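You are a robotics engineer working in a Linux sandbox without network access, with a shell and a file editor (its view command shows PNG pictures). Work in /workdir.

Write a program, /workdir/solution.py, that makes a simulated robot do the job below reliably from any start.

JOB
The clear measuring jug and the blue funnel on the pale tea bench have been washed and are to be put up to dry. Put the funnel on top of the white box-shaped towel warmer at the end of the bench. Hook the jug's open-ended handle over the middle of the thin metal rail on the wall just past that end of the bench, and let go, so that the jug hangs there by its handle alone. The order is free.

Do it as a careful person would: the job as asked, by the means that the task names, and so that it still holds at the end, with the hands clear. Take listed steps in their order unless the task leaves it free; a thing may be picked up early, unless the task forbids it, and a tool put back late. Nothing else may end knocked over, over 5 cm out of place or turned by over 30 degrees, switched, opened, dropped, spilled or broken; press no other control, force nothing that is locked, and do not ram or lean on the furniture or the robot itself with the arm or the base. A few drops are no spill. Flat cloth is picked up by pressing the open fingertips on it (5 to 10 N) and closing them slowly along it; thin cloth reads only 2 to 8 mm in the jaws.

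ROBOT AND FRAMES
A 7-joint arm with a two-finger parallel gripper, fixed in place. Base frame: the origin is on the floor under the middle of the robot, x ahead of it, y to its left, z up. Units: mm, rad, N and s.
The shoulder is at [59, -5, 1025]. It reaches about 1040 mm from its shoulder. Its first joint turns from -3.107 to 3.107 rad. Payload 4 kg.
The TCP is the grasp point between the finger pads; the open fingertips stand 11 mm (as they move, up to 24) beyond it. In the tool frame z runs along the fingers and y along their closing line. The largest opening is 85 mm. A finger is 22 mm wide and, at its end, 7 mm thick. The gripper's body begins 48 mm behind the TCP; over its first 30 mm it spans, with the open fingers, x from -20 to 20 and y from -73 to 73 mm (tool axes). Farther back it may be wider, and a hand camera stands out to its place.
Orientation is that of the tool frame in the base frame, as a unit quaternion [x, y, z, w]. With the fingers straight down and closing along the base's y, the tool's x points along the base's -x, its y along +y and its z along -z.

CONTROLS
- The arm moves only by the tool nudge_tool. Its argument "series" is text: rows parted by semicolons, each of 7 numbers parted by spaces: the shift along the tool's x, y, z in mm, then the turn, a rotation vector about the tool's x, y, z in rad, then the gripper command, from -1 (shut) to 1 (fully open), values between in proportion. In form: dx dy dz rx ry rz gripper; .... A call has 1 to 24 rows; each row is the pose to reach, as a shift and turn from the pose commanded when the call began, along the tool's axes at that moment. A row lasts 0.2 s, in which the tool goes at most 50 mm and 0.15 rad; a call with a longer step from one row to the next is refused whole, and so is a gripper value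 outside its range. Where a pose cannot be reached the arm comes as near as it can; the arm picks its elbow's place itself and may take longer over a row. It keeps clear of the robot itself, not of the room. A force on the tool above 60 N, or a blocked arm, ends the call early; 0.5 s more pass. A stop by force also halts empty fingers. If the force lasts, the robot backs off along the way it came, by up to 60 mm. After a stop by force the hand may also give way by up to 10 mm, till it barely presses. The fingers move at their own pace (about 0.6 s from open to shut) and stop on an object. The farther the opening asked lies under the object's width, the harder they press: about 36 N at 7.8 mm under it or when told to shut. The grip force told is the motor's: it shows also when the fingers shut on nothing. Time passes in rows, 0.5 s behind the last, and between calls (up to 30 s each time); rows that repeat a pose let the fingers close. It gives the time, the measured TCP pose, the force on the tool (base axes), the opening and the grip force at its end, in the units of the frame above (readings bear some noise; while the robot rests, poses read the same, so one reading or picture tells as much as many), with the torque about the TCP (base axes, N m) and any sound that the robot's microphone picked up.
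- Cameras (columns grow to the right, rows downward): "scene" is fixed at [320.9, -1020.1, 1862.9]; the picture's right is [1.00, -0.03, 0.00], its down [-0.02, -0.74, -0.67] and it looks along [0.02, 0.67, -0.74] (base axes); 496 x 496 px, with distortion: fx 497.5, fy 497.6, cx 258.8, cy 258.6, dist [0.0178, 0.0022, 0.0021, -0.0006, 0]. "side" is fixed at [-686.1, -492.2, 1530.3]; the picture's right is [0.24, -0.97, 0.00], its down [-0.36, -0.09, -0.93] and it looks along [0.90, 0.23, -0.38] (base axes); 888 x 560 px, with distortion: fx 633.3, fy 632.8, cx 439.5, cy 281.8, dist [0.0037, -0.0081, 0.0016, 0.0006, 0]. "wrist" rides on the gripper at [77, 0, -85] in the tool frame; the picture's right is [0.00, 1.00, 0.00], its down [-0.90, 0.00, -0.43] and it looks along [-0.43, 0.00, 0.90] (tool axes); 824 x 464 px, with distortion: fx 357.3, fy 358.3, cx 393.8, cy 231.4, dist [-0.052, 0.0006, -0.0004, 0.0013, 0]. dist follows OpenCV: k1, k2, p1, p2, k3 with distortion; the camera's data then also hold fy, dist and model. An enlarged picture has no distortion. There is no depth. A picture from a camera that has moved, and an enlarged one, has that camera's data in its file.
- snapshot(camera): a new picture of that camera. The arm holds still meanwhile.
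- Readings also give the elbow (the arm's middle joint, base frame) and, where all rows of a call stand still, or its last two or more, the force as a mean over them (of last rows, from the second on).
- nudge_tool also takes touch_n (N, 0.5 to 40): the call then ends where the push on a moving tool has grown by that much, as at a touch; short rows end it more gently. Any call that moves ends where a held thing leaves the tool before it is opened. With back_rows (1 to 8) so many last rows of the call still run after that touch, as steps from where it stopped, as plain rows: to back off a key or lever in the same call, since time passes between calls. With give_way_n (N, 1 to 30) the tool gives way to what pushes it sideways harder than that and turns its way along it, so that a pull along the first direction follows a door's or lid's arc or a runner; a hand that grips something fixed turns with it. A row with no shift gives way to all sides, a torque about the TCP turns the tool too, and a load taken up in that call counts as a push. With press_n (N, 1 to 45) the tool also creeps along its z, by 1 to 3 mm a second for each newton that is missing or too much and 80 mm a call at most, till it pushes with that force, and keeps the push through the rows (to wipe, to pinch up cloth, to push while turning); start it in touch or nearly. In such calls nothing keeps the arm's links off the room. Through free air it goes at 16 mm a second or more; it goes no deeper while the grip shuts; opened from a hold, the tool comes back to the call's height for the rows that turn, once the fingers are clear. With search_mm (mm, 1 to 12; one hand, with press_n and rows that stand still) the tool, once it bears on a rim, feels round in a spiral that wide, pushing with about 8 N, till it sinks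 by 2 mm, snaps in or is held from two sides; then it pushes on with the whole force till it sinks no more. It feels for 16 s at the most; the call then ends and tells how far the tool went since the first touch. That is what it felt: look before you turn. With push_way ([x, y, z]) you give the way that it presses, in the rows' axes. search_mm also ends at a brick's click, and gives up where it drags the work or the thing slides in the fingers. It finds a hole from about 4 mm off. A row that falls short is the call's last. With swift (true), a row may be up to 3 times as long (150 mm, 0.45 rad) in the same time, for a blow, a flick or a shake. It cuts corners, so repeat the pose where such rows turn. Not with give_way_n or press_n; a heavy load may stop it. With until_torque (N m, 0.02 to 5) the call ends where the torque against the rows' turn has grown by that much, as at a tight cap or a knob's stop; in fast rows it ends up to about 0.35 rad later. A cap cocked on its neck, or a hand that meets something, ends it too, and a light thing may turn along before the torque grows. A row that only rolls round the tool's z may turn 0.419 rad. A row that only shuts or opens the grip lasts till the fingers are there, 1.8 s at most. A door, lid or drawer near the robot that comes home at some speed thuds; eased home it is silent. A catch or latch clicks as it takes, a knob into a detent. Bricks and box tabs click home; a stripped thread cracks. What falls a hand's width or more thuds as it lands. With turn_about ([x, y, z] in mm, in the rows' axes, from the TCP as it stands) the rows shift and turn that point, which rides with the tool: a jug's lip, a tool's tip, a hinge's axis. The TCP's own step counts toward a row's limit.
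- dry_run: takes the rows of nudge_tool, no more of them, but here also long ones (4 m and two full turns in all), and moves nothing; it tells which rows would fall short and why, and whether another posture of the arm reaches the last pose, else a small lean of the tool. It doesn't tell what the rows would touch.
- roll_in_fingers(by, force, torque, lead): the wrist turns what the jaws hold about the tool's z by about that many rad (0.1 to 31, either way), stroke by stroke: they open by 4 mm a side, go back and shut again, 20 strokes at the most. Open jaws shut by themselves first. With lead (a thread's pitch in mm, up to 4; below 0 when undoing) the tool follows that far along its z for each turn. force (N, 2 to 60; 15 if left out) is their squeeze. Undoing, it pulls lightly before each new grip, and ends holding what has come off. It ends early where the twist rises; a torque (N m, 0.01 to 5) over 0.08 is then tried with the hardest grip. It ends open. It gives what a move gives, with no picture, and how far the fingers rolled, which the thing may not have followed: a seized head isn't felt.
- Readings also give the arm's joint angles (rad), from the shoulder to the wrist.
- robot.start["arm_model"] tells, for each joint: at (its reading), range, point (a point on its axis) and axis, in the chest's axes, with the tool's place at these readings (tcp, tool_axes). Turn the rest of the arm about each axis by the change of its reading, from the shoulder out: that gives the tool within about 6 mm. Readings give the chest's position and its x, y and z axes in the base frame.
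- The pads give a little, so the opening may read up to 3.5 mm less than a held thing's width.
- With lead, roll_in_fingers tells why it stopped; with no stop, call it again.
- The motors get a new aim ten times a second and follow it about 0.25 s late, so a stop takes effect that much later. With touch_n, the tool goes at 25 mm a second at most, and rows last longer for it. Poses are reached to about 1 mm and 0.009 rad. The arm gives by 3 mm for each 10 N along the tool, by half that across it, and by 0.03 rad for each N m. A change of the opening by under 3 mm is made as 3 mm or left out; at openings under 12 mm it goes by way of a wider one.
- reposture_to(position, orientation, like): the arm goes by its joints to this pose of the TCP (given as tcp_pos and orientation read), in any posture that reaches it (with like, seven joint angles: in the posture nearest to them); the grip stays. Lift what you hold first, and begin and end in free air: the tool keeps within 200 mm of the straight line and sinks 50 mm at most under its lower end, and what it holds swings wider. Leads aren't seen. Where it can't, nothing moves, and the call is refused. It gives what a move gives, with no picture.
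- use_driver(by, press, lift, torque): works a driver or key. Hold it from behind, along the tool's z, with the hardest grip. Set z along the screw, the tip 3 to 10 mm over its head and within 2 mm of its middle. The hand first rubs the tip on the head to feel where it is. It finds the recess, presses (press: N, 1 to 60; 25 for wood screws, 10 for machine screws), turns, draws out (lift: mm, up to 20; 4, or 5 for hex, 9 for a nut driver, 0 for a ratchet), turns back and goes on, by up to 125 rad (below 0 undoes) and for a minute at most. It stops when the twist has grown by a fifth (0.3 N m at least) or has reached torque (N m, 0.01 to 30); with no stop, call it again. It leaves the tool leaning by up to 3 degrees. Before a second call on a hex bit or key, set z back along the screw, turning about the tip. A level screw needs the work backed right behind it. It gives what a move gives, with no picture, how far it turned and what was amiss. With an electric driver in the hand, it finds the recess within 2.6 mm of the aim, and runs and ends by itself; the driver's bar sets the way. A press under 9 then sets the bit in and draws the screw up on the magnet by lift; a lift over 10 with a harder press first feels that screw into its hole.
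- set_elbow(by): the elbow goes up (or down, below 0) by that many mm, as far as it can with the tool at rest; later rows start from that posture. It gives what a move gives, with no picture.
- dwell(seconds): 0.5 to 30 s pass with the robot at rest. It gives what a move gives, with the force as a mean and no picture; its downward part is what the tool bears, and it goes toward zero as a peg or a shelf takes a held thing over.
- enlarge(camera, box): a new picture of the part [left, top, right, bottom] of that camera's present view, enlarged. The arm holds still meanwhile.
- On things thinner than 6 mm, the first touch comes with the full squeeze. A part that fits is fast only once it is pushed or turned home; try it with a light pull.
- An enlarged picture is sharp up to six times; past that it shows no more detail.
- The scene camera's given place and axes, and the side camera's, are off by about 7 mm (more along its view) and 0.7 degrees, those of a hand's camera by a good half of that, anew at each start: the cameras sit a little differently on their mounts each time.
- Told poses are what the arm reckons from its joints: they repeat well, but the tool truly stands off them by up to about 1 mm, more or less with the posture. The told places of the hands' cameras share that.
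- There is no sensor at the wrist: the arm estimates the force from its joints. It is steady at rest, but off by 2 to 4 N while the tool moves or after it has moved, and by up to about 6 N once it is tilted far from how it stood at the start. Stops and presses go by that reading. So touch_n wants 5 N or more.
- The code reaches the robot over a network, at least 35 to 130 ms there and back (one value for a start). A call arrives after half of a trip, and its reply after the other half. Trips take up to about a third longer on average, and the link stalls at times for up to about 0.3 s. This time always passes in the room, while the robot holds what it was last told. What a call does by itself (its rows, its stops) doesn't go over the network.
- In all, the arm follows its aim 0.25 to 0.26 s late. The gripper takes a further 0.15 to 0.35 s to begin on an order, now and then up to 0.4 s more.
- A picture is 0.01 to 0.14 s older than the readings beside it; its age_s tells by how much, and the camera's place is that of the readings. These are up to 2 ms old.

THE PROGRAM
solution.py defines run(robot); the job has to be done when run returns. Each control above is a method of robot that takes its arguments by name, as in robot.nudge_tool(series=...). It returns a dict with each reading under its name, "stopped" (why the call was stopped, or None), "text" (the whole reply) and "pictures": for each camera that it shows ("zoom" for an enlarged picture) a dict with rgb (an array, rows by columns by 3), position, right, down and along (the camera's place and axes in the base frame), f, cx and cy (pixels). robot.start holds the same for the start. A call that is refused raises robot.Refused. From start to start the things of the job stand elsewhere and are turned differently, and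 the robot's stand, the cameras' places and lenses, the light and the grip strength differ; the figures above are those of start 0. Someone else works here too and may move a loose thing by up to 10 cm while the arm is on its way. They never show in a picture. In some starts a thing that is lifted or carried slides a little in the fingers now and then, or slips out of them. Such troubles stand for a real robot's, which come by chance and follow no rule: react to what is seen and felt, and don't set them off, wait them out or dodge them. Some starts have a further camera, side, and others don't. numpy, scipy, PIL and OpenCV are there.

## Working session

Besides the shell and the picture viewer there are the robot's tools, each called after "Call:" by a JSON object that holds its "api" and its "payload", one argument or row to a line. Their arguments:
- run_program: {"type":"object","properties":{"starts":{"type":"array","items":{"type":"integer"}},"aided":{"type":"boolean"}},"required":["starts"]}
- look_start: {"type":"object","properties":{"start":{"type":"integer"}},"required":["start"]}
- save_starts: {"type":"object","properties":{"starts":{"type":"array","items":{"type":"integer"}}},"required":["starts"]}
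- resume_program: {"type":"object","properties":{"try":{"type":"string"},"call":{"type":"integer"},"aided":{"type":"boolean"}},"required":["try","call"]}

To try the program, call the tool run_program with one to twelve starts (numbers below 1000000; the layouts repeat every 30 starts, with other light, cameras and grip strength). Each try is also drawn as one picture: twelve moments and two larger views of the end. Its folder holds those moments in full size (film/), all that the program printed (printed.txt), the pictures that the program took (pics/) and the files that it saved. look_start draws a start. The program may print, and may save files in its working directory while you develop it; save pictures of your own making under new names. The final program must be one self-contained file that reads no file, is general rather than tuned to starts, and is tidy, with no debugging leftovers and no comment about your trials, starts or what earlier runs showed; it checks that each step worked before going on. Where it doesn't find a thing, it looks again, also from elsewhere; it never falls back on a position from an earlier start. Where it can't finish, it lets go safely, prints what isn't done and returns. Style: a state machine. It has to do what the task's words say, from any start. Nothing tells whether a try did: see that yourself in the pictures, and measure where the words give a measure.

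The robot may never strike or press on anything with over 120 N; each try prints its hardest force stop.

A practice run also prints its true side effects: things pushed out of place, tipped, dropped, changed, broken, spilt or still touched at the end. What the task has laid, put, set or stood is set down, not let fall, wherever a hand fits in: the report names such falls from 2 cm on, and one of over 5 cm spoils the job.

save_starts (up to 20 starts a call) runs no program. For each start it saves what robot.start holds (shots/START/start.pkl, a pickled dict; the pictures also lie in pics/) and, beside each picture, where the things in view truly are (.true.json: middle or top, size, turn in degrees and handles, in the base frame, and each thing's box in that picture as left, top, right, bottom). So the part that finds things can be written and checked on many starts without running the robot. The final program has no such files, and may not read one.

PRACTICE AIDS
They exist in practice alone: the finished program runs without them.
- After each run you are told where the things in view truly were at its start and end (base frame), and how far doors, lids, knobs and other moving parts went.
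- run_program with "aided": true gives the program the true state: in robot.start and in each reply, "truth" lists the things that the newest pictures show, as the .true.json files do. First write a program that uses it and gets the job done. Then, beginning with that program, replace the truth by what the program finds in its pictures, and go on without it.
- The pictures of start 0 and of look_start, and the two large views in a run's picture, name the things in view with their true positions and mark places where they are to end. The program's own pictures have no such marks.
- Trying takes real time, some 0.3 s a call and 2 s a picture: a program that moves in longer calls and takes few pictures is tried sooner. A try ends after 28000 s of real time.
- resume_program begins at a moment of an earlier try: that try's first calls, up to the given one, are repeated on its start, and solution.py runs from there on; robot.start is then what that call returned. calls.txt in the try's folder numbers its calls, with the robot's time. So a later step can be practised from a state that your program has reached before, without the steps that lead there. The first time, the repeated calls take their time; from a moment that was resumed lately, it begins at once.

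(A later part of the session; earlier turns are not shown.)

Call:
{"api": "run_program", "payload": {
  "starts": [4,6,8,10,11,12,13,14,15,16],
  "aided": true
}}

```text
start 4: the program ran to its end; ended at 299 s after 131 calls; force stops 0; side effects: none; picture: runs/012_start4/film.png
truly, at the start (base frame, mm): funnel middle [186.0, -672.0, 862.0], turned -17.0 degrees; towel warmer top top [442.0, -560.0, 1140.0], turned -90.0 degrees; measuring jug middle [182.0, -424.0, 872.0], turned 75.0 degrees; cloth rail bar top [574.0, 150.0, 1083.0], turned -90.0 degrees; light switch rocker middle [626.0, -190.0, 1343.0], turned to 7.0 degrees (shut -7.0, open 7.0)
truly, at the end (base frame, mm): funnel middle [432.0, -558.0, 1202.0], turned 172.0 degrees; towel warmer top top [442.0, -560.0, 1140.0], turned -90.0 degrees; measuring jug middle [550.0, 149.0, 997.0], turned -3.0 degrees; cloth rail bar top [574.0, 150.0, 1083.0], turned -90.0 degrees; light switch rocker middle [626.0, -190.0, 1343.0], turned to 7.0 degrees (shut -7.0, open 7.0); towel warmer door middle [287.0, -561.0, 999.0], turned to -0.0 degrees (shut 0.0, open 110.0)
truly, parts that move: light switch rocker turns from -7 (shut) to 7 (open) degrees: 7 at the start, 7 to 7 on the way, 7 at the end; towel warmer door turns from 0 (shut) to 110 (open) degrees: 0 at the start, 0 to 0 on the way, -0 at the end; towel warmer switch turns from -7 (shut) to 7 (open) degrees: -7 at the start, -7 to -7 on the way, -7 at the end; towel chest top drawer slides from 0 (shut) to 370 (open) mm: 0 at the start, 0 to 0 on the way, 0 at the end
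LOCATE: the jug was not seen
CARRY_TO_WARMER: the held thing left the tool; the commanded pose is now the measured one
The jug hangs on the rail and the funnel is on the warmer.

start 6: the program ran to its end; ended at 185 s after 90 calls; force stops 0; side effects: none; picture: runs/012_start6/film.png
truly, at the start (base frame, mm): funnel middle [277.0, -772.0, 862.0], turned 65.0 degrees; towel warmer top top [542.0, -610.0, 1140.0], turned -90.0 degrees; measuring jug middle [270.0, -514.0, 872.0], turned -54.0 degrees; cloth rail bar top [674.0, 100.0, 1083.0], turned -90.0 degrees
truly, at the end (base frame, mm): funnel middle [278.0, -774.0, 862.0], turned 50.0 degrees; towel warmer top top [542.0, -610.0, 1140.0], turned -90.0 degrees; measuring jug middle [650.0, 100.0, 997.0], turned -1.0 degrees; cloth rail bar top [674.0, 100.0, 1083.0], turned -90.0 degrees; towel warmer door middle [387.0, -611.0, 999.0], turned to -0.0 degrees (shut 0.0, open 110.0); towel warmer switch middle [388.0, -760.0, 834.0], turned to -7.0 degrees (shut -7.0, open 7.0); white guest towel middle [274.0, -960.0, 812.0], its own corners [[328.0, -1022.0, 803.0], [331.0, -1017.0, 809.0], [353.0, -1003.0, 807.0], [329.0, -1024.0, 819.0]], 29% lying open; towel chest top drawer middle [365.0, -690.0, 646.0], slid to 0.0 (shut 0.0, open 370.0)
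truly, parts that move: light switch rocker turns from -7 (shut) to 7 (open) degrees: 7 at the start, 7 to 7 on the way, 7 at the end; towel warmer door turns from 0 (shut) to 110 (open) degrees: 0 at the start, 0 to 0 on the way, -0 at the end; towel warmer switch turns from -7 (shut) to 7 (open) degrees: -7 at the start, -7 to -7 on the way, -7 at the end; towel chest top drawer slides from 0 (shut) to 370 (open) mm: 0 at the start, 0 to 0 on the way, 0 at the end
CARRY_TO_WARMER: a move was refused: it found no way there; nothing moved
CARRY_TO_WARMER: a move was refused: it found no way there; nothing moved
CARRY_TO_WARMER: a move was refused: it found no way there; nothing moved
CARRY_TO_WARMER: a move was refused: it found no way there; nothing moved
CARRY_TO_WARMER: a move was refused: it found no way there; nothing moved
CARRY_TO_WARMER: a move was refused: it found no way there; nothing moved
Not done: the funnel is not on the towel warmer

start 8: the program ran to its end; ended at 197 s after 104 calls; force stops 0; side effects: none; picture: runs/012_start8/film.png
truly, at the start (base frame, mm): funnel middle [174.0, -602.0, 862.0], turned 167.0 degrees; towel warmer top top [442.0, -510.0, 1140.0], turned -90.0 degrees; measuring jug middle [215.0, -368.0, 872.0], turned -78.0 degrees; cloth rail bar top [574.0, 200.0, 1083.0], turned -90.0 degrees; light switch rocker middle [626.0, -140.0, 1343.0], turned to 7.0 degrees (shut -7.0, open 7.0)
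truly, at the end (base frame, mm): funnel middle [174.0, -600.0, 862.0], turned 159.0 degrees; towel warmer top top [442.0, -510.0, 1140.0], turned -90.0 degrees; measuring jug middle [550.0, 201.0, 997.0], turned 2.0 degrees; cloth rail bar top [574.0, 200.0, 1083.0], turned -90.0 degrees; towel warmer door middle [287.0, -511.0, 999.0], turned to 0.0 degrees (shut 0.0, open 110.0); towel warmer switch middle [288.0, -660.0, 834.0], turned to -7.0 degrees (shut -7.0, open 7.0); towel chest top drawer middle [265.0, -590.0, 646.0], slid to 0.0 (shut 0.0, open 370.0); white guest towel middle [174.0, -860.0, 812.0], its own corners [[228.0, -922.0, 803.0], [231.0, -917.0, 809.0], [253.0, -903.0, 807.0], [229.0, -924.0, 819.0]], 29% lying open
truly, parts that move: light switch rocker turns from -7 (shut) to 7 (open) degrees: 7 at the start, 7 to 7 on the way, 7 at the end; towel warmer door turns from 0 (shut) to 110 (open) degrees: 0 at the start, 0 to 0 on the way, 0 at the end; towel warmer switch turns from -7 (shut) to 7 (open) degrees: -7 at the start, -7 to -7 on the way, -7 at the end; towel chest top drawer slides from 0 (shut) to 370 (open) mm: 0 at the start, 0 to 0 on the way, 0 at the end
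FIND_WARMER: the towel warmer was not seen
CARRY_TO_WARMER: a move was refused: it found no way there; nothing moved
CARRY_TO_WARMER: a move was refused: it found no way there; nothing moved
CARRY_TO_WARMER: a move was refused: it found no way there; nothing moved
CARRY_TO_WARMER: a move was refused: it found no way there; nothing moved
CARRY_TO_WARMER: a move was refused: it found no way there; nothing moved
CARRY_TO_WARMER: a move was refused: it found no way there; nothing moved
Not done: the funnel is not on the towel warmer

start 10: the program ran to its end; ended at 205 s after 90 calls; force stops 0; side effects: none; picture: runs/012_start10/film.png
truly, at the start (base frame, mm): funnel middle [166.0, -673.0, 862.0], turned 168.0 degrees; towel warmer top top [492.0, -560.0, 1140.0], turned -90.0 degrees; measuring jug middle [184.0, -466.0, 872.0], turned -118.0 degrees; cloth rail bar top [624.0, 150.0, 1083.0], turned -90.0 degrees; light switch rocker middle [676.0, -190.0, 1343.0], turned to 7.0 degrees (shut -7.0, open 7.0)
truly, at the end (base frame, mm): funnel middle [481.0, -557.0, 1202.0], turned 177.0 degrees; towel warmer top top [492.0, -560.0, 1140.0], turned -90.0 degrees; measuring jug middle [600.0, 146.0, 997.0], turned -1.0 degrees; cloth rail bar top [624.0, 150.0, 1083.0], turned -90.0 degrees; towel warmer door middle [337.0, -561.0, 999.0], turned to 0.0 degrees (shut 0.0, open 110.0); light switch rocker middle [676.0, -190.0, 1343.0], turned to 7.0 degrees (shut -7.0, open 7.0)
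truly, parts that move: light switch rocker turns from -7 (shut) to 7 (open) degrees: 7 at the start, 7 to 7 on the way, 7 at the end; towel warmer door turns from 0 (shut) to 110 (open) degrees: 0 at the start, 0 to 0 on the way, 0 at the end; towel warmer switch turns from -7 (shut) to 7 (open) degrees: -7 at the start, -7 to -7 on the way, -7 at the end; towel chest top drawer slides from 0 (shut) to 370 (open) mm: 0 at the start, 0 to 0 on the way, 0 at the end
The jug hangs on the rail and the funnel is on the warmer.

start 11: the program ran to its end; ended at 198 s after 90 calls; force stops 0; side effects: none; picture: runs/012_start11/film.png
truly, at the start (base frame, mm): funnel middle [160.0, -739.0, 862.0], turned 123.0 degrees; towel warmer top top [442.0, -610.0, 1140.0], turned -90.0 degrees; measuring jug middle [153.0, -508.0, 872.0], turned 83.0 degrees; cloth rail bar top [574.0, 100.0, 1083.0], turned -90.0 degrees; light switch rocker middle [626.0, -240.0, 1343.0], turned to 7.0 degrees (shut -7.0, open 7.0)
truly, at the end (base frame, mm): funnel middle [437.0, -603.0, 1202.0], turned 136.0 degrees; towel warmer top top [442.0, -610.0, 1140.0], turned -90.0 degrees; measuring jug middle [550.0, 102.0, 997.0], turned 2.0 degrees; cloth rail bar top [574.0, 100.0, 1083.0], turned -90.0 degrees; light switch rocker middle [626.0, -240.0, 1343.0], turned to 7.0 degrees (shut -7.0, open 7.0); towel warmer door middle [287.0, -611.0, 999.0], turned to -0.0 degrees (shut 0.0, open 110.0)
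truly, parts that move: light switch rocker turns from -7 (shut) to 7 (open) degrees: 7 at the start, 7 to 7 on the way, 7 at the end; towel warmer door turns from 0 (shut) to 110 (open) degrees: 0 at the start, 0 to 0 on the way, -0 at the end; towel warmer switch turns from -7 (shut) to 7 (open) degrees: -7 at the start, -7 to -7 on the way, -7 at the end; towel chest top drawer slides from 0 (shut) to 370 (open) mm: 0 at the start, 0 to 0 on the way, 0 at the end
The jug hangs on the rail and the funnel is on the warmer.

start 12: the program ran to its end; ended at 184 s after 92 calls; force stops 0; side effects: none; picture: runs/012_start12/film.png
truly, at the start (base frame, mm): funnel middle [262.0, -733.0, 862.0], turned -98.0 degrees; towel warmer top top [492.0, -560.0, 1140.0], turned -90.0 degrees; measuring jug middle [244.0, -502.0, 872.0], turned -95.0 degrees; cloth rail bar top [624.0, 150.0, 1083.0], turned -90.0 degrees; light switch rocker middle [676.0, -190.0, 1343.0], turned to 7.0 degrees (shut -7.0, open 7.0)
truly, at the end (base frame, mm): funnel middle [486.0, -565.0, 1202.0], turned -140.0 degrees; towel warmer top top [492.0, -560.0, 1140.0], turned -90.0 degrees; measuring jug middle [600.0, 149.0, 997.0], turned 1.0 degrees; cloth rail bar top [624.0, 150.0, 1083.0], turned -90.0 degrees; towel warmer door middle [337.0, -561.0, 999.0], turned to 0.0 degrees (shut 0.0, open 110.0); light switch rocker middle [676.0, -190.0, 1343.0], turned to 7.0 degrees (shut -7.0, open 7.0)
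truly, parts that move: light switch rocker turns from -7 (shut) to 7 (open) degrees: 7 at the start, 7 to 7 on the way, 7 at the end; towel warmer door turns from 0 (shut) to 110 (open) degrees: 0 at the start, 0 to 0 on the way, 0 at the end; towel warmer switch turns from -7 (shut) to 7 (open) degrees: -7 at the start, -7 to -7 on the way, -7 at the end; towel chest top drawer slides from 0 (shut) to 370 (open) mm: 0 at the start, 0 to 0 on the way, 0 at the end
The jug hangs on the rail and the funnel is on the warmer.

start 13: the program ran to its end; ended at 240 s after 108 calls; force stops 0; side effects: none; picture: runs/012_start13/film.png
truly, at the start (base frame, mm): funnel middle [149.0, -710.0, 862.0], turned -85.0 degrees; towel warmer top top [442.0, -560.0, 1140.0], turned -90.0 degrees; measuring jug middle [120.0, -509.0, 872.0], turned -105.0 degrees; cloth rail bar top [574.0, 150.0, 1083.0], turned -90.0 degrees; light switch rocker middle [626.0, -190.0, 1343.0], turned to 7.0 degrees (shut -7.0, open 7.0)
truly, at the end (base frame, mm): funnel middle [445.0, -568.0, 1202.0], turned -70.0 degrees; towel warmer top top [442.0, -560.0, 1140.0], turned -90.0 degrees; measuring jug middle [550.0, 149.0, 997.0], turned 1.0 degrees; cloth rail bar top [574.0, 150.0, 1083.0], turned -90.0 degrees; light switch rocker middle [626.0, -190.0, 1343.0], turned to 7.0 degrees (shut -7.0, open 7.0); towel warmer door middle [287.0, -561.0, 999.0], turned to 0.0 degrees (shut 0.0, open 110.0)
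truly, parts that move: light switch rocker turns from -7 (shut) to 7 (open) degrees: 7 at the start, 7 to 7 on the way, 7 at the end; towel warmer door turns from 0 (shut) to 110 (open) degrees: 0 at the start, 0 to 0 on the way, 0 at the end; towel warmer switch turns from -7 (shut) to 7 (open) degrees: -7 at the start, -7 to -7 on the way, -7 at the end; towel chest top drawer slides from 0 (shut) to 370 (open) mm: 0 at the start, 0 to 0 on the way, 0 at the end
LOCATE: the jug was not seen
The jug hangs on the rail and the funnel is on the warmer.

start 14: the program ran to its end; ended at 188 s after 90 calls; force stops 0; side effects: none; picture: runs/012_start14/film.png
truly, at the start (base frame, mm): funnel middle [268.0, -670.0, 862.0], turned -138.0 degrees; towel warmer top top [542.0, -560.0, 1140.0], turned -90.0 degrees; measuring jug middle [233.0, -408.0, 872.0], turned -10.0 degrees; cloth rail bar top [674.0, 150.0, 1083.0], turned -90.0 degrees
truly, at the end (base frame, mm): funnel middle [538.0, -567.0, 1202.0], turned -116.0 degrees; towel warmer top top [542.0, -560.0, 1140.0], turned -90.0 degrees; measuring jug middle [650.0, 149.0, 997.0], turned 2.0 degrees; cloth rail bar top [674.0, 150.0, 1083.0], turned -90.0 degrees; towel warmer door middle [387.0, -561.0, 999.0], turned to 0.0 degrees (shut 0.0, open 110.0); light switch rocker middle [726.0, -190.0, 1343.0], turned to 7.0 degrees (shut -7.0, open 7.0)
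truly, parts that move: light switch rocker turns from -7 (shut) to 7 (open) degrees: 7 at the start, 7 to 7 on the way, 7 at the end; towel warmer door turns from 0 (shut) to 110 (open) degrees: 0 at the start, 0 to 0 on the way, 0 at the end; towel warmer switch turns from -7 (shut) to 7 (open) degrees: -7 at the start, -7 to -7 on the way, -7 at the end; towel chest top drawer slides from 0 (shut) to 370 (open) mm: 0 at the start, 0 to 0 on the way, 0 at the end
The jug hangs on the rail and the funnel is on the warmer.

start 15: the program ran to its end; ended at 256 s after 108 calls; force stops 0; side effects: none; picture: runs/012_start15/film.png
truly, at the start (base frame, mm): funnel middle [206.0, -688.0, 862.0], turned -66.0 degrees; towel warmer top top [442.0, -510.0, 1140.0], turned -90.0 degrees; measuring jug middle [121.0, -449.0, 872.0], turned -174.0 degrees; cloth rail bar top [574.0, 200.0, 1083.0], turned -90.0 degrees; light switch rocker middle [626.0, -140.0, 1343.0], turned to 7.0 degrees (shut -7.0, open 7.0)
truly, at the end (base frame, mm): funnel middle [438.0, -518.0, 1202.0], turned -108.0 degrees; towel warmer top top [442.0, -510.0, 1140.0], turned -90.0 degrees; measuring jug middle [550.0, 199.0, 997.0], turned 2.0 degrees; cloth rail bar top [574.0, 200.0, 1083.0], turned -90.0 degrees; towel warmer door middle [287.0, -511.0, 999.0], turned to 0.0 degrees (shut 0.0, open 110.0); light switch rocker middle [626.0, -140.0, 1343.0], turned to 7.0 degrees (shut -7.0, open 7.0)
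truly, parts that move: light switch rocker turns from -7 (shut) to 7 (open) degrees: 7 at the start, 7 to 7 on the way, 7 at the end; towel warmer door turns from 0 (shut) to 110 (open) degrees: 0 at the start, 0 to 0 on the way, 0 at the end; towel warmer switch turns from -7 (shut) to 7 (open) degrees: -7 at the start, -7 to -7 on the way, -7 at the end; towel chest top drawer slides from 0 (shut) to 370 (open) mm: 0 at the start, 0 to 0 on the way, 0 at the end
APPROACH: the jug is not where it was
The jug hangs on the rail and the funnel is on the warmer.

start 16: the program ran to its end; ended at 196 s after 91 calls; force stops 0; side effects: none; picture: runs/012_start16/film.png
truly, at the start (base frame, mm): funnel middle [215.0, -711.0, 862.0], turned -78.0 degrees; towel warmer top top [542.0, -610.0, 1140.0], turned -90.0 degrees; measuring jug middle [270.0, -449.0, 872.0], turned -69.0 degrees; cloth rail bar top [674.0, 100.0, 1083.0], turned -90.0 degrees
truly, at the end (base frame, mm): funnel middle [546.0, -621.0, 1202.0], turned -60.0 degrees; towel warmer top top [542.0, -610.0, 1140.0], turned -90.0 degrees; measuring jug middle [650.0, 96.0, 997.0], turned 3.0 degrees; cloth rail bar top [674.0, 100.0, 1083.0], turned -90.0 degrees; towel warmer door middle [387.0, -611.0, 999.0], turned to -0.0 degrees (shut 0.0, open 110.0); light switch rocker middle [726.0, -240.0, 1343.0], turned to 7.0 degrees (shut -7.0, open 7.0)
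truly, parts that move: light switch rocker turns from -7 (shut) to 7 (open) degrees: 7 at the start, 7 to 7 on the way, 7 at the end; towel warmer door turns from 0 (shut) to 110 (open) degrees: 0 at the start, 0 to 0 on the way, -0 at the end; towel warmer switch turns from -7 (shut) to 7 (open) degrees: -7 at the start, -7 to -7 on the way, -7 at the end; towel chest top drawer slides from 0 (shut) to 370 (open) mm: 0 at the start, 0 to 0 on the way, 0 at the end
The jug hangs on the rail and the funnel is on the warmer.
```

```bash
cd /workdir/dev && ls && wc -l p*.py debug.py && cat build.sh brief.sh && cat p0_base.py p4_arm.py
```

```text
aided1.py
aided_old.py
brief.sh
build.sh
debug.py
ed.py
lib0.py
lib1.py
mounts.pkl
p0_base.py
p1_shapes.py
p2_vision.py
p3_find.py
p4_arm.py
p5_things.py
p6_job.py
t1.py
t2.py
t3.py
t4.py
t5.py
t6.py
t7.py
t8.py
t9.py
tools.py
   98 p0_base.py
  178 p1_shapes.py
  111 p2_vision.py
   70 p3_find.py
  224 p4_arm.py
   62 p5_things.py
  335 p6_job.py
   67 debug.py
 1145 total
#!/bin/bash
# build.sh [extra files]: concatenates the parts into solution.py
cd /workdir/dev
python - "$@" <<'PY'
import glob,sys
s='\n\n\n'.join(open(f).read().strip('\n') for f in sorted(glob.glob('p[0-9]_*.py')))+'\n'
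for f in sys.argv[1:]: s+=open(f).read()
open('/workdir/solution.py','w').write(s); compile(s,'solution.py','exec'); print(len(s.splitlines()),'lines')
PY
#!/bin/bash
# brief.sh RUN pattern
for d in $(ls -dv /workdir/runs/$1_*); do echo "== $(basename $d)"; grep -E "${2:-TROUBLE|REFUSED|Error}" $d/dbg.txt | sed 's/_shape search\(_near\)\?//; s/  */ /g' | cut -c1-${3:-170}; done
"""Hang the measuring jug on the wall rail and put the funnel on the towel warmer.

Everything is found in pictures of the wrist camera, by matching the outlines
of simple shape models to the pictures' edges. Lengths are in mm, angles in
rad, and a pose is a 4 x 4 matrix in the base frame.
"""
import copy
import enum
import itertools

import cv2
import numpy as np
from scipy.spatial.transform import Rotation

# ------------------------------------------------------------------ geometry

X, Y, Z = np.eye(3)
DEG = np.pi / 180


def unit(v):
    v = np.asarray(v, float)
    return v / (np.linalg.norm(v, axis=-1, keepdims=True) + 1e-12)


def wrap(angle):
    return (angle + np.pi) % (2 * np.pi) - np.pi


def level(angle):
    """The horizontal direction with that bearing."""
    return np.array([np.cos(angle), np.sin(angle), 0.0])


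def bearing(v):
    return np.arctan2(v[1], v[0])


def shift(v):
    pose = np.eye(4)
    pose[:3, 3] = v
    return pose


def turn(rotvec, about=(0, 0, 0)):
    pose = np.eye(4)
    pose[:3, :3] = Rotation.from_rotvec(rotvec).as_matrix()
    pose[:3, 3] = about - pose[:3, :3] @ about
    return pose


def displacements(rows):
    """Poses from rows of a shift and a rotation vector."""
    poses = np.tile(np.eye(4), (len(rows), 1, 1))
    poses[:, :3, 3] = rows[:, :3]
    poses[:, :3, :3] = Rotation.from_rotvec(rows[:, 3:]).as_matrix()
    return poses


def frame(origin, z, x):
    """The pose with this z axis whose x axis is nearest to x."""
    z = unit(z)
    x = unit(x - z * (x @ z))
    pose = shift(origin)
    pose[:3, :3] = np.column_stack([x, np.cross(z, x), z])
    return pose


def inverse(pose):
    return np.linalg.inv(pose)


def place(pose):
    return pose[:3, 3]


def apply(pose, points):
    return np.asarray(points, float) @ pose[:3, :3].T + pose[:3, 3]


def rotvec(pose):
    return Rotation.from_matrix(pose[:3, :3]).as_rotvec()


def apart(a, b):
    """Distance and angle between two poses."""
    return np.linalg.norm(place(a) - place(b)), np.linalg.norm(rotvec(inverse(a) @ b))


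def lean(pose):
    """The angle between the pose's z axis and the vertical."""
    return np.arccos(np.clip(pose[2, 2], -1, 1))


def corners(xs, ys, zs):
    return np.array(list(itertools.product(xs, ys, zs)), float)


# -------------------------------------------------------------------- motion

WIDEST = 85.0       # opening of the fingers
CLEARANCE = 30.0    # kept from everything on the longer ways
WRIST = 310.0       # from the wrist's bend to the TCP
FAR = 3000.0
WORK_SPACE = "where someone may put a loose thing"


class Trouble(Exception):
    """A step didn't work."""


class Room:
    """What the arm has to keep clear of: fixed boxes, and loose things as balls."""

    def __init__(self):
        self.boxes, self.things = {}, {}
        base = np.eye(4)
        self.set_box("stand", base, (-150, 170), (-130, 260), (0, 760))
        self.set_box("column", base, (0, 120), (-60, 60), (0, 1090))
        self.set_box("mast", base, (-65, -5), (170, 230), (0, FAR))
        # Until they are seen, the wall and the bench count as being close by.
        self.set_box("wall", base, (565, FAR), (-FAR, FAR), (0, FAR))
        self.set_box("bench", base, (0, FAR), (-FAR, -260), (0, 1220))

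    def set_box(self, name, pose, xs, ys, zs):
        low, high = np.transpose([xs, ys, zs])
        self.boxes[name] = inverse(pose @ shift((low + high) / 2)), (high - low) / 2

    def set_rail(self, rail):
        self.set_box("wall", rail, (RAIL_TO_WALL, FAR), (-FAR, FAR), (-FAR, FAR))
        self.set_box("rail", rail, (-RAIL_RADIUS, FAR), (-RAIL_END, RAIL_END), (-RAIL_RADIUS, RAIL_RADIUS))
        self.set_box("light switch", rail, (35, FAR), (-400, -280), (200, 330))

    def set_warmer(self, warmer):
        sides, foot = (-WARMER_SIDE - 3, WARMER_SIDE + 3), -WARMER_HEIGHT
        self.set_box("warmer", warmer, (WARMER_FRONT, FAR), sides, (foot, 0))
        self.set_box("door handle", warmer, (WARMER_FRONT - 48, 0), (-185, -155), (-200, -65))
        self.set_box("bench", warmer, (-380, FAR), (-FAR, 230), (-FAR, foot))
        self.set_box("rest of the bench", warmer, (-380, FAR), (-FAR, -400), (foot, FAR))
        self.set_box(WORK_SPACE, warmer, (-400, FAR), (-FAR, 250), (foot, foot + JUG_HEIGHT))

    def clearance(self, balls, wary):
        """The least gap that each set of balls leaves; if wary, to the whole work space too."""
        middles, radii = balls[..., :3], balls[..., 3]
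        gaps = []
        for name, (into_box, half) in self.boxes.items():
            if name == WORK_SPACE and not wary:
                continue
            out = np.abs(apply(into_box, middles)) - half
            gaps.append(np.linalg.norm(out.clip(0), axis=-1) + out.max(axis=-1).clip(None, 0))
        for thing in self.things.values():
            spans = np.linalg.norm(middles[..., None, :] - thing[:, :3], axis=-1)
            gaps.append((spans - thing[:, 3]).min(axis=-1))
        return (np.min(gaps, axis=0) - radii).min(axis=-1)


def placed(poses, balls):
    """The balls as they lie at a pose, or at each of several."""
    middles = balls[:, :3] @ poses[..., :3, :3].swapaxes(-1, -2) + poses[..., None, :3, 3]
    return np.concatenate([middles, np.broadcast_to(balls[:, 3:], middles.shape[:-1] + (1,))], -1)


class Chain:
    """The arm's kinematics."""

    def __init__(self, start):
        model, axes = start["arm_model"], np.array(start["chest axes"])
        chest, tool_axes = frame(start["chest position"], axes[2], axes[0]), np.array(model["tool_axes"])
        self.rest = np.array(model["at"])
        self.low, self.high = np.transpose(model["range"]) + np.array([[0.08], [-0.08]])
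        self.points, self.axes = apply(chest, model["point"]), unit(model["axis"]) @ axes
        self.tool = chest @ frame(model["tcp"], tool_axes[2], tool_axes[0])
        self.shoulder = self.points[1]

    def forward(self, postures):
        """For each posture: the tool's pose, and each joint's place and axis."""
        angles = np.atleast_2d(postures) - self.rest
        link, points, axes = np.tile(np.eye(4), (len(angles), 1, 1)), [], []
        for point, axis, angle in zip(self.points, self.axes, angles.T):
            points.append(link[:, :3, :3] @ point + link[:, :3, 3])
            axes.append(link[:, :3, :3] @ axis)
            link = link @ shift(point) @ displacements(np.outer(angle, [0, 0, 0, *axis])) @ shift(-point)
        return link @ self.tool, np.stack(points, axis=1), np.stack(axes, axis=1)

    def posture(self, pose):
        """The joint angles that reach a pose with the elbow on top, or None."""
        heading = bearing(apply(pose, -WRIST * Z) - self.shoulder)
        roll = wrap(bearing(pose[:3, 0] + pose[:3, 2]) - heading)
        joints, free = np.array([heading, 0.2, 0, 1.5, 0, 1.2, roll]), [0, 1, 3, 4, 5, 6]
        for _ in range(50):
            (tool,), (points,), (axes,) = self.forward(joints)
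            error = np.r_[(place(pose) - place(tool)) / WRIST, rotvec(pose @ inverse(tool))]
            if np.linalg.norm(error) < 1e-3:
                flipped = joints * (1, 1, 1, 1, 1, -1, 1) + (0, 0, 0, 0, np.pi, 0, np.pi)
                allowed = [j for j in wrap(np.array([joints, flipped]))
                           if np.all((self.low < j) & (j < self.high)) and abs(j[4]) < 2.2]
                return min(allowed, key=lambda j: abs(j[4]), default=None)
            slopes = np.c_[np.cross(axes, place(tool) - points) / WRIST, axes][free]
            step = np.linalg.solve(slopes @ slopes.T + 1e-3 * np.eye(6), slopes @ error)
            joints[free] += step / max(1, np.abs(step).max() / 0.4)
        return None


def between(start, end, step=40.0):
    """Evenly spaced poses on the straight way, without the start."""
    distance, angle = apart(start, end)
    count = int(max(distance / step, angle / min(0.13, step / 150))) + 1
    change = inverse(start) @ end
    shares = np.arange(1, count + 1) / count
    return start @ displacements(np.outer(shares, np.r_[place(change), rotvec(change)]))


class Arm:
    """Moves the arm clear of the room, works the fingers and takes pictures."""

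    def __init__(self, robot, room):
        self.robot, self.room, self.chain = robot, room, Chain(robot.start)
        self.mount, self.finger_pictures = MOUNT, []
        self.asked = WIDEST             # the opening last asked for
        self.load = np.zeros((0, 4))    # the held thing's balls in the tool frame
        self.read(robot.start)

    def read(self, reply):
        self.pose = shift(reply["tcp_pos"]) @ turn(Rotation.from_quat(reply["orientation"]).as_rotvec())
        self.joints, self.opening = np.array(reply["joint angles"]), reply["grip_width"]

    def call(self, control, **arguments):
        """Run a control that moves; tells whether a touch ended it."""
        try:
            reply = control(**arguments)
        except self.robot.Refused as refusal:
            raise Trouble(f"a move was refused: {refusal}") from refusal
        self.read(reply)
        touched = "as much as was asked" in (reply["stopped"] or "")
        if reply["stopped"] and not touched:
            raise Trouble(reply["stopped"])
        return touched

    def picture(self):
        """A new wrist picture. The first few also tell where the camera sits on the hand."""
        rows, columns = self.robot.start["pictures"]["wrist"]["rgb"].shape[:2]
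        shot = self.robot.enlarge(camera="wrist", box=[0, 0, columns, rows])["pictures"]["zoom"]
        picture = Picture(shot, camera_pose(shot) @ inverse(MOUNT), self.mount, self.opening)
        if len(self.finger_pictures) < 4 and self.opening > WIDEST - 1.5:
            self.finger_pictures.append(picture)
            self.mount = find_mount(self.finger_pictures)
            for earlier in self.finger_pictures:
                earlier.set_mount(self.mount)
        return picture

    def follow(self, poses, **options):
        """Go through poses that lie close together; tells whether a touch ended it."""
        for first in range(0, len(poses), 24):
            changes = inverse(self.pose) @ poses[first:first + 24]
            rows = [(*place(change), *rotvec(change), 2 * self.asked / WIDEST - 1) for change in changes]
            series = ";".join(" ".join(f"{value:.4f}" for value in row) for row in rows)
            if self.call(self.robot.nudge_tool, series=series, **options):
                return True
        if apart(self.pose, poses[-1])[0] > 8:
            raise Trouble("the arm fell short")
        return False

    def glide(self, pose, step=20.0, **options):
        return self.follow(between(self.pose, pose, step), **options)

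    def set_opening(self, opening):
        if opening != self.asked or self.opening < opening - 5:
            self.asked = opening
            self.follow(np.array([self.pose] * 3))

    def hand_clearance(self, poses, wary=False):
        return self.room.clearance(placed(poses, np.vstack([hand_balls(self.opening), self.load])), wary)

    def clearance(self, postures, wary=False):
        """The gap that the whole arm leaves in each posture."""
        tools, points, _ = self.chain.forward(postures)
        links = np.concatenate([np.linspace(points[:, 2], points[:, 3], 4, axis=1),
                                np.linspace(points[:, 3], points[:, 5], 6, axis=1)], axis=1)
        return np.minimum(self.hand_clearance(tools, wary),
                          self.room.clearance(np.insert(links, 3, 60, -1), wary))

    def reaches(self, pose, gap=20.0):
        posture = self.chain.posture(pose)
        return posture is not None and self.clearance(posture)[0] > gap

    def route(self, goal):
        """Postures that lead to the goal through free air, with as small a detour as is found."""
        random = np.random.default_rng(0)
        at_start, at_goal = np.minimum(self.clearance([self.joints, goal], wary=True) - 2, CLEARANCE)
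        for size in np.linspace(0, 1, 400):
            count = int(np.ceil(2 * size))
            shares = np.sort(random.uniform(size=(count, 1)) + size * random.normal(0, 0.3, (count, 7)), 0)
            vias = self.joints + shares.clip(0, 1) * (goal - self.joints)
            vias += np.sqrt(size) * random.normal(0, (0.3, 0.4, 0, 0.4, 0.3, 0.5, 0.3), (count, 7))
            stops = [self.joints, *vias.clip(self.chain.low, self.chain.high), goal]
            path = np.vstack([np.linspace(a, b, 25) for a, b in zip(stops, stops[1:])])
            from_start, from_goal = (np.abs(path - end)[:, :6].max(axis=1) for end in (path[0], goal))
            wanted = np.minimum(at_start + 60 * from_start, at_goal + 60 * from_goal)
            if np.all(self.clearance(path, wary=True) >= np.minimum(wanted, CLEARANCE)):
                return stops[1:]
        raise Trouble("no free way was found")

    def swing(self, posture, pose=None):
        """Move by the joints, in stretches over which the tool's way is nearly straight."""
        tools = self.chain.forward(np.linspace(self.joints, posture, 9))[0]
        way = tools[:, :3, 3]
        if np.abs(way - np.linspace(way[0], way[-1], 9)).max() > 45:
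            self.swing((self.joints + posture) / 2)
            return self.swing(posture, pose)
        pose = tools[-1] if pose is None else pose
        return self.call(self.robot.reposture_to, position=place(pose).tolist(), like=posture.tolist(),
                         orientation=Rotation.from_matrix(pose[:3, :3]).as_quat().tolist())

    def travel(self, pose):
        goal = self.chain.posture(pose)
        if goal is None:
            raise Trouble("a place is out of reach")
        for via in self.route(goal)[:-1]:
            self.swing(via)
        self.swing(goal, pose)
```

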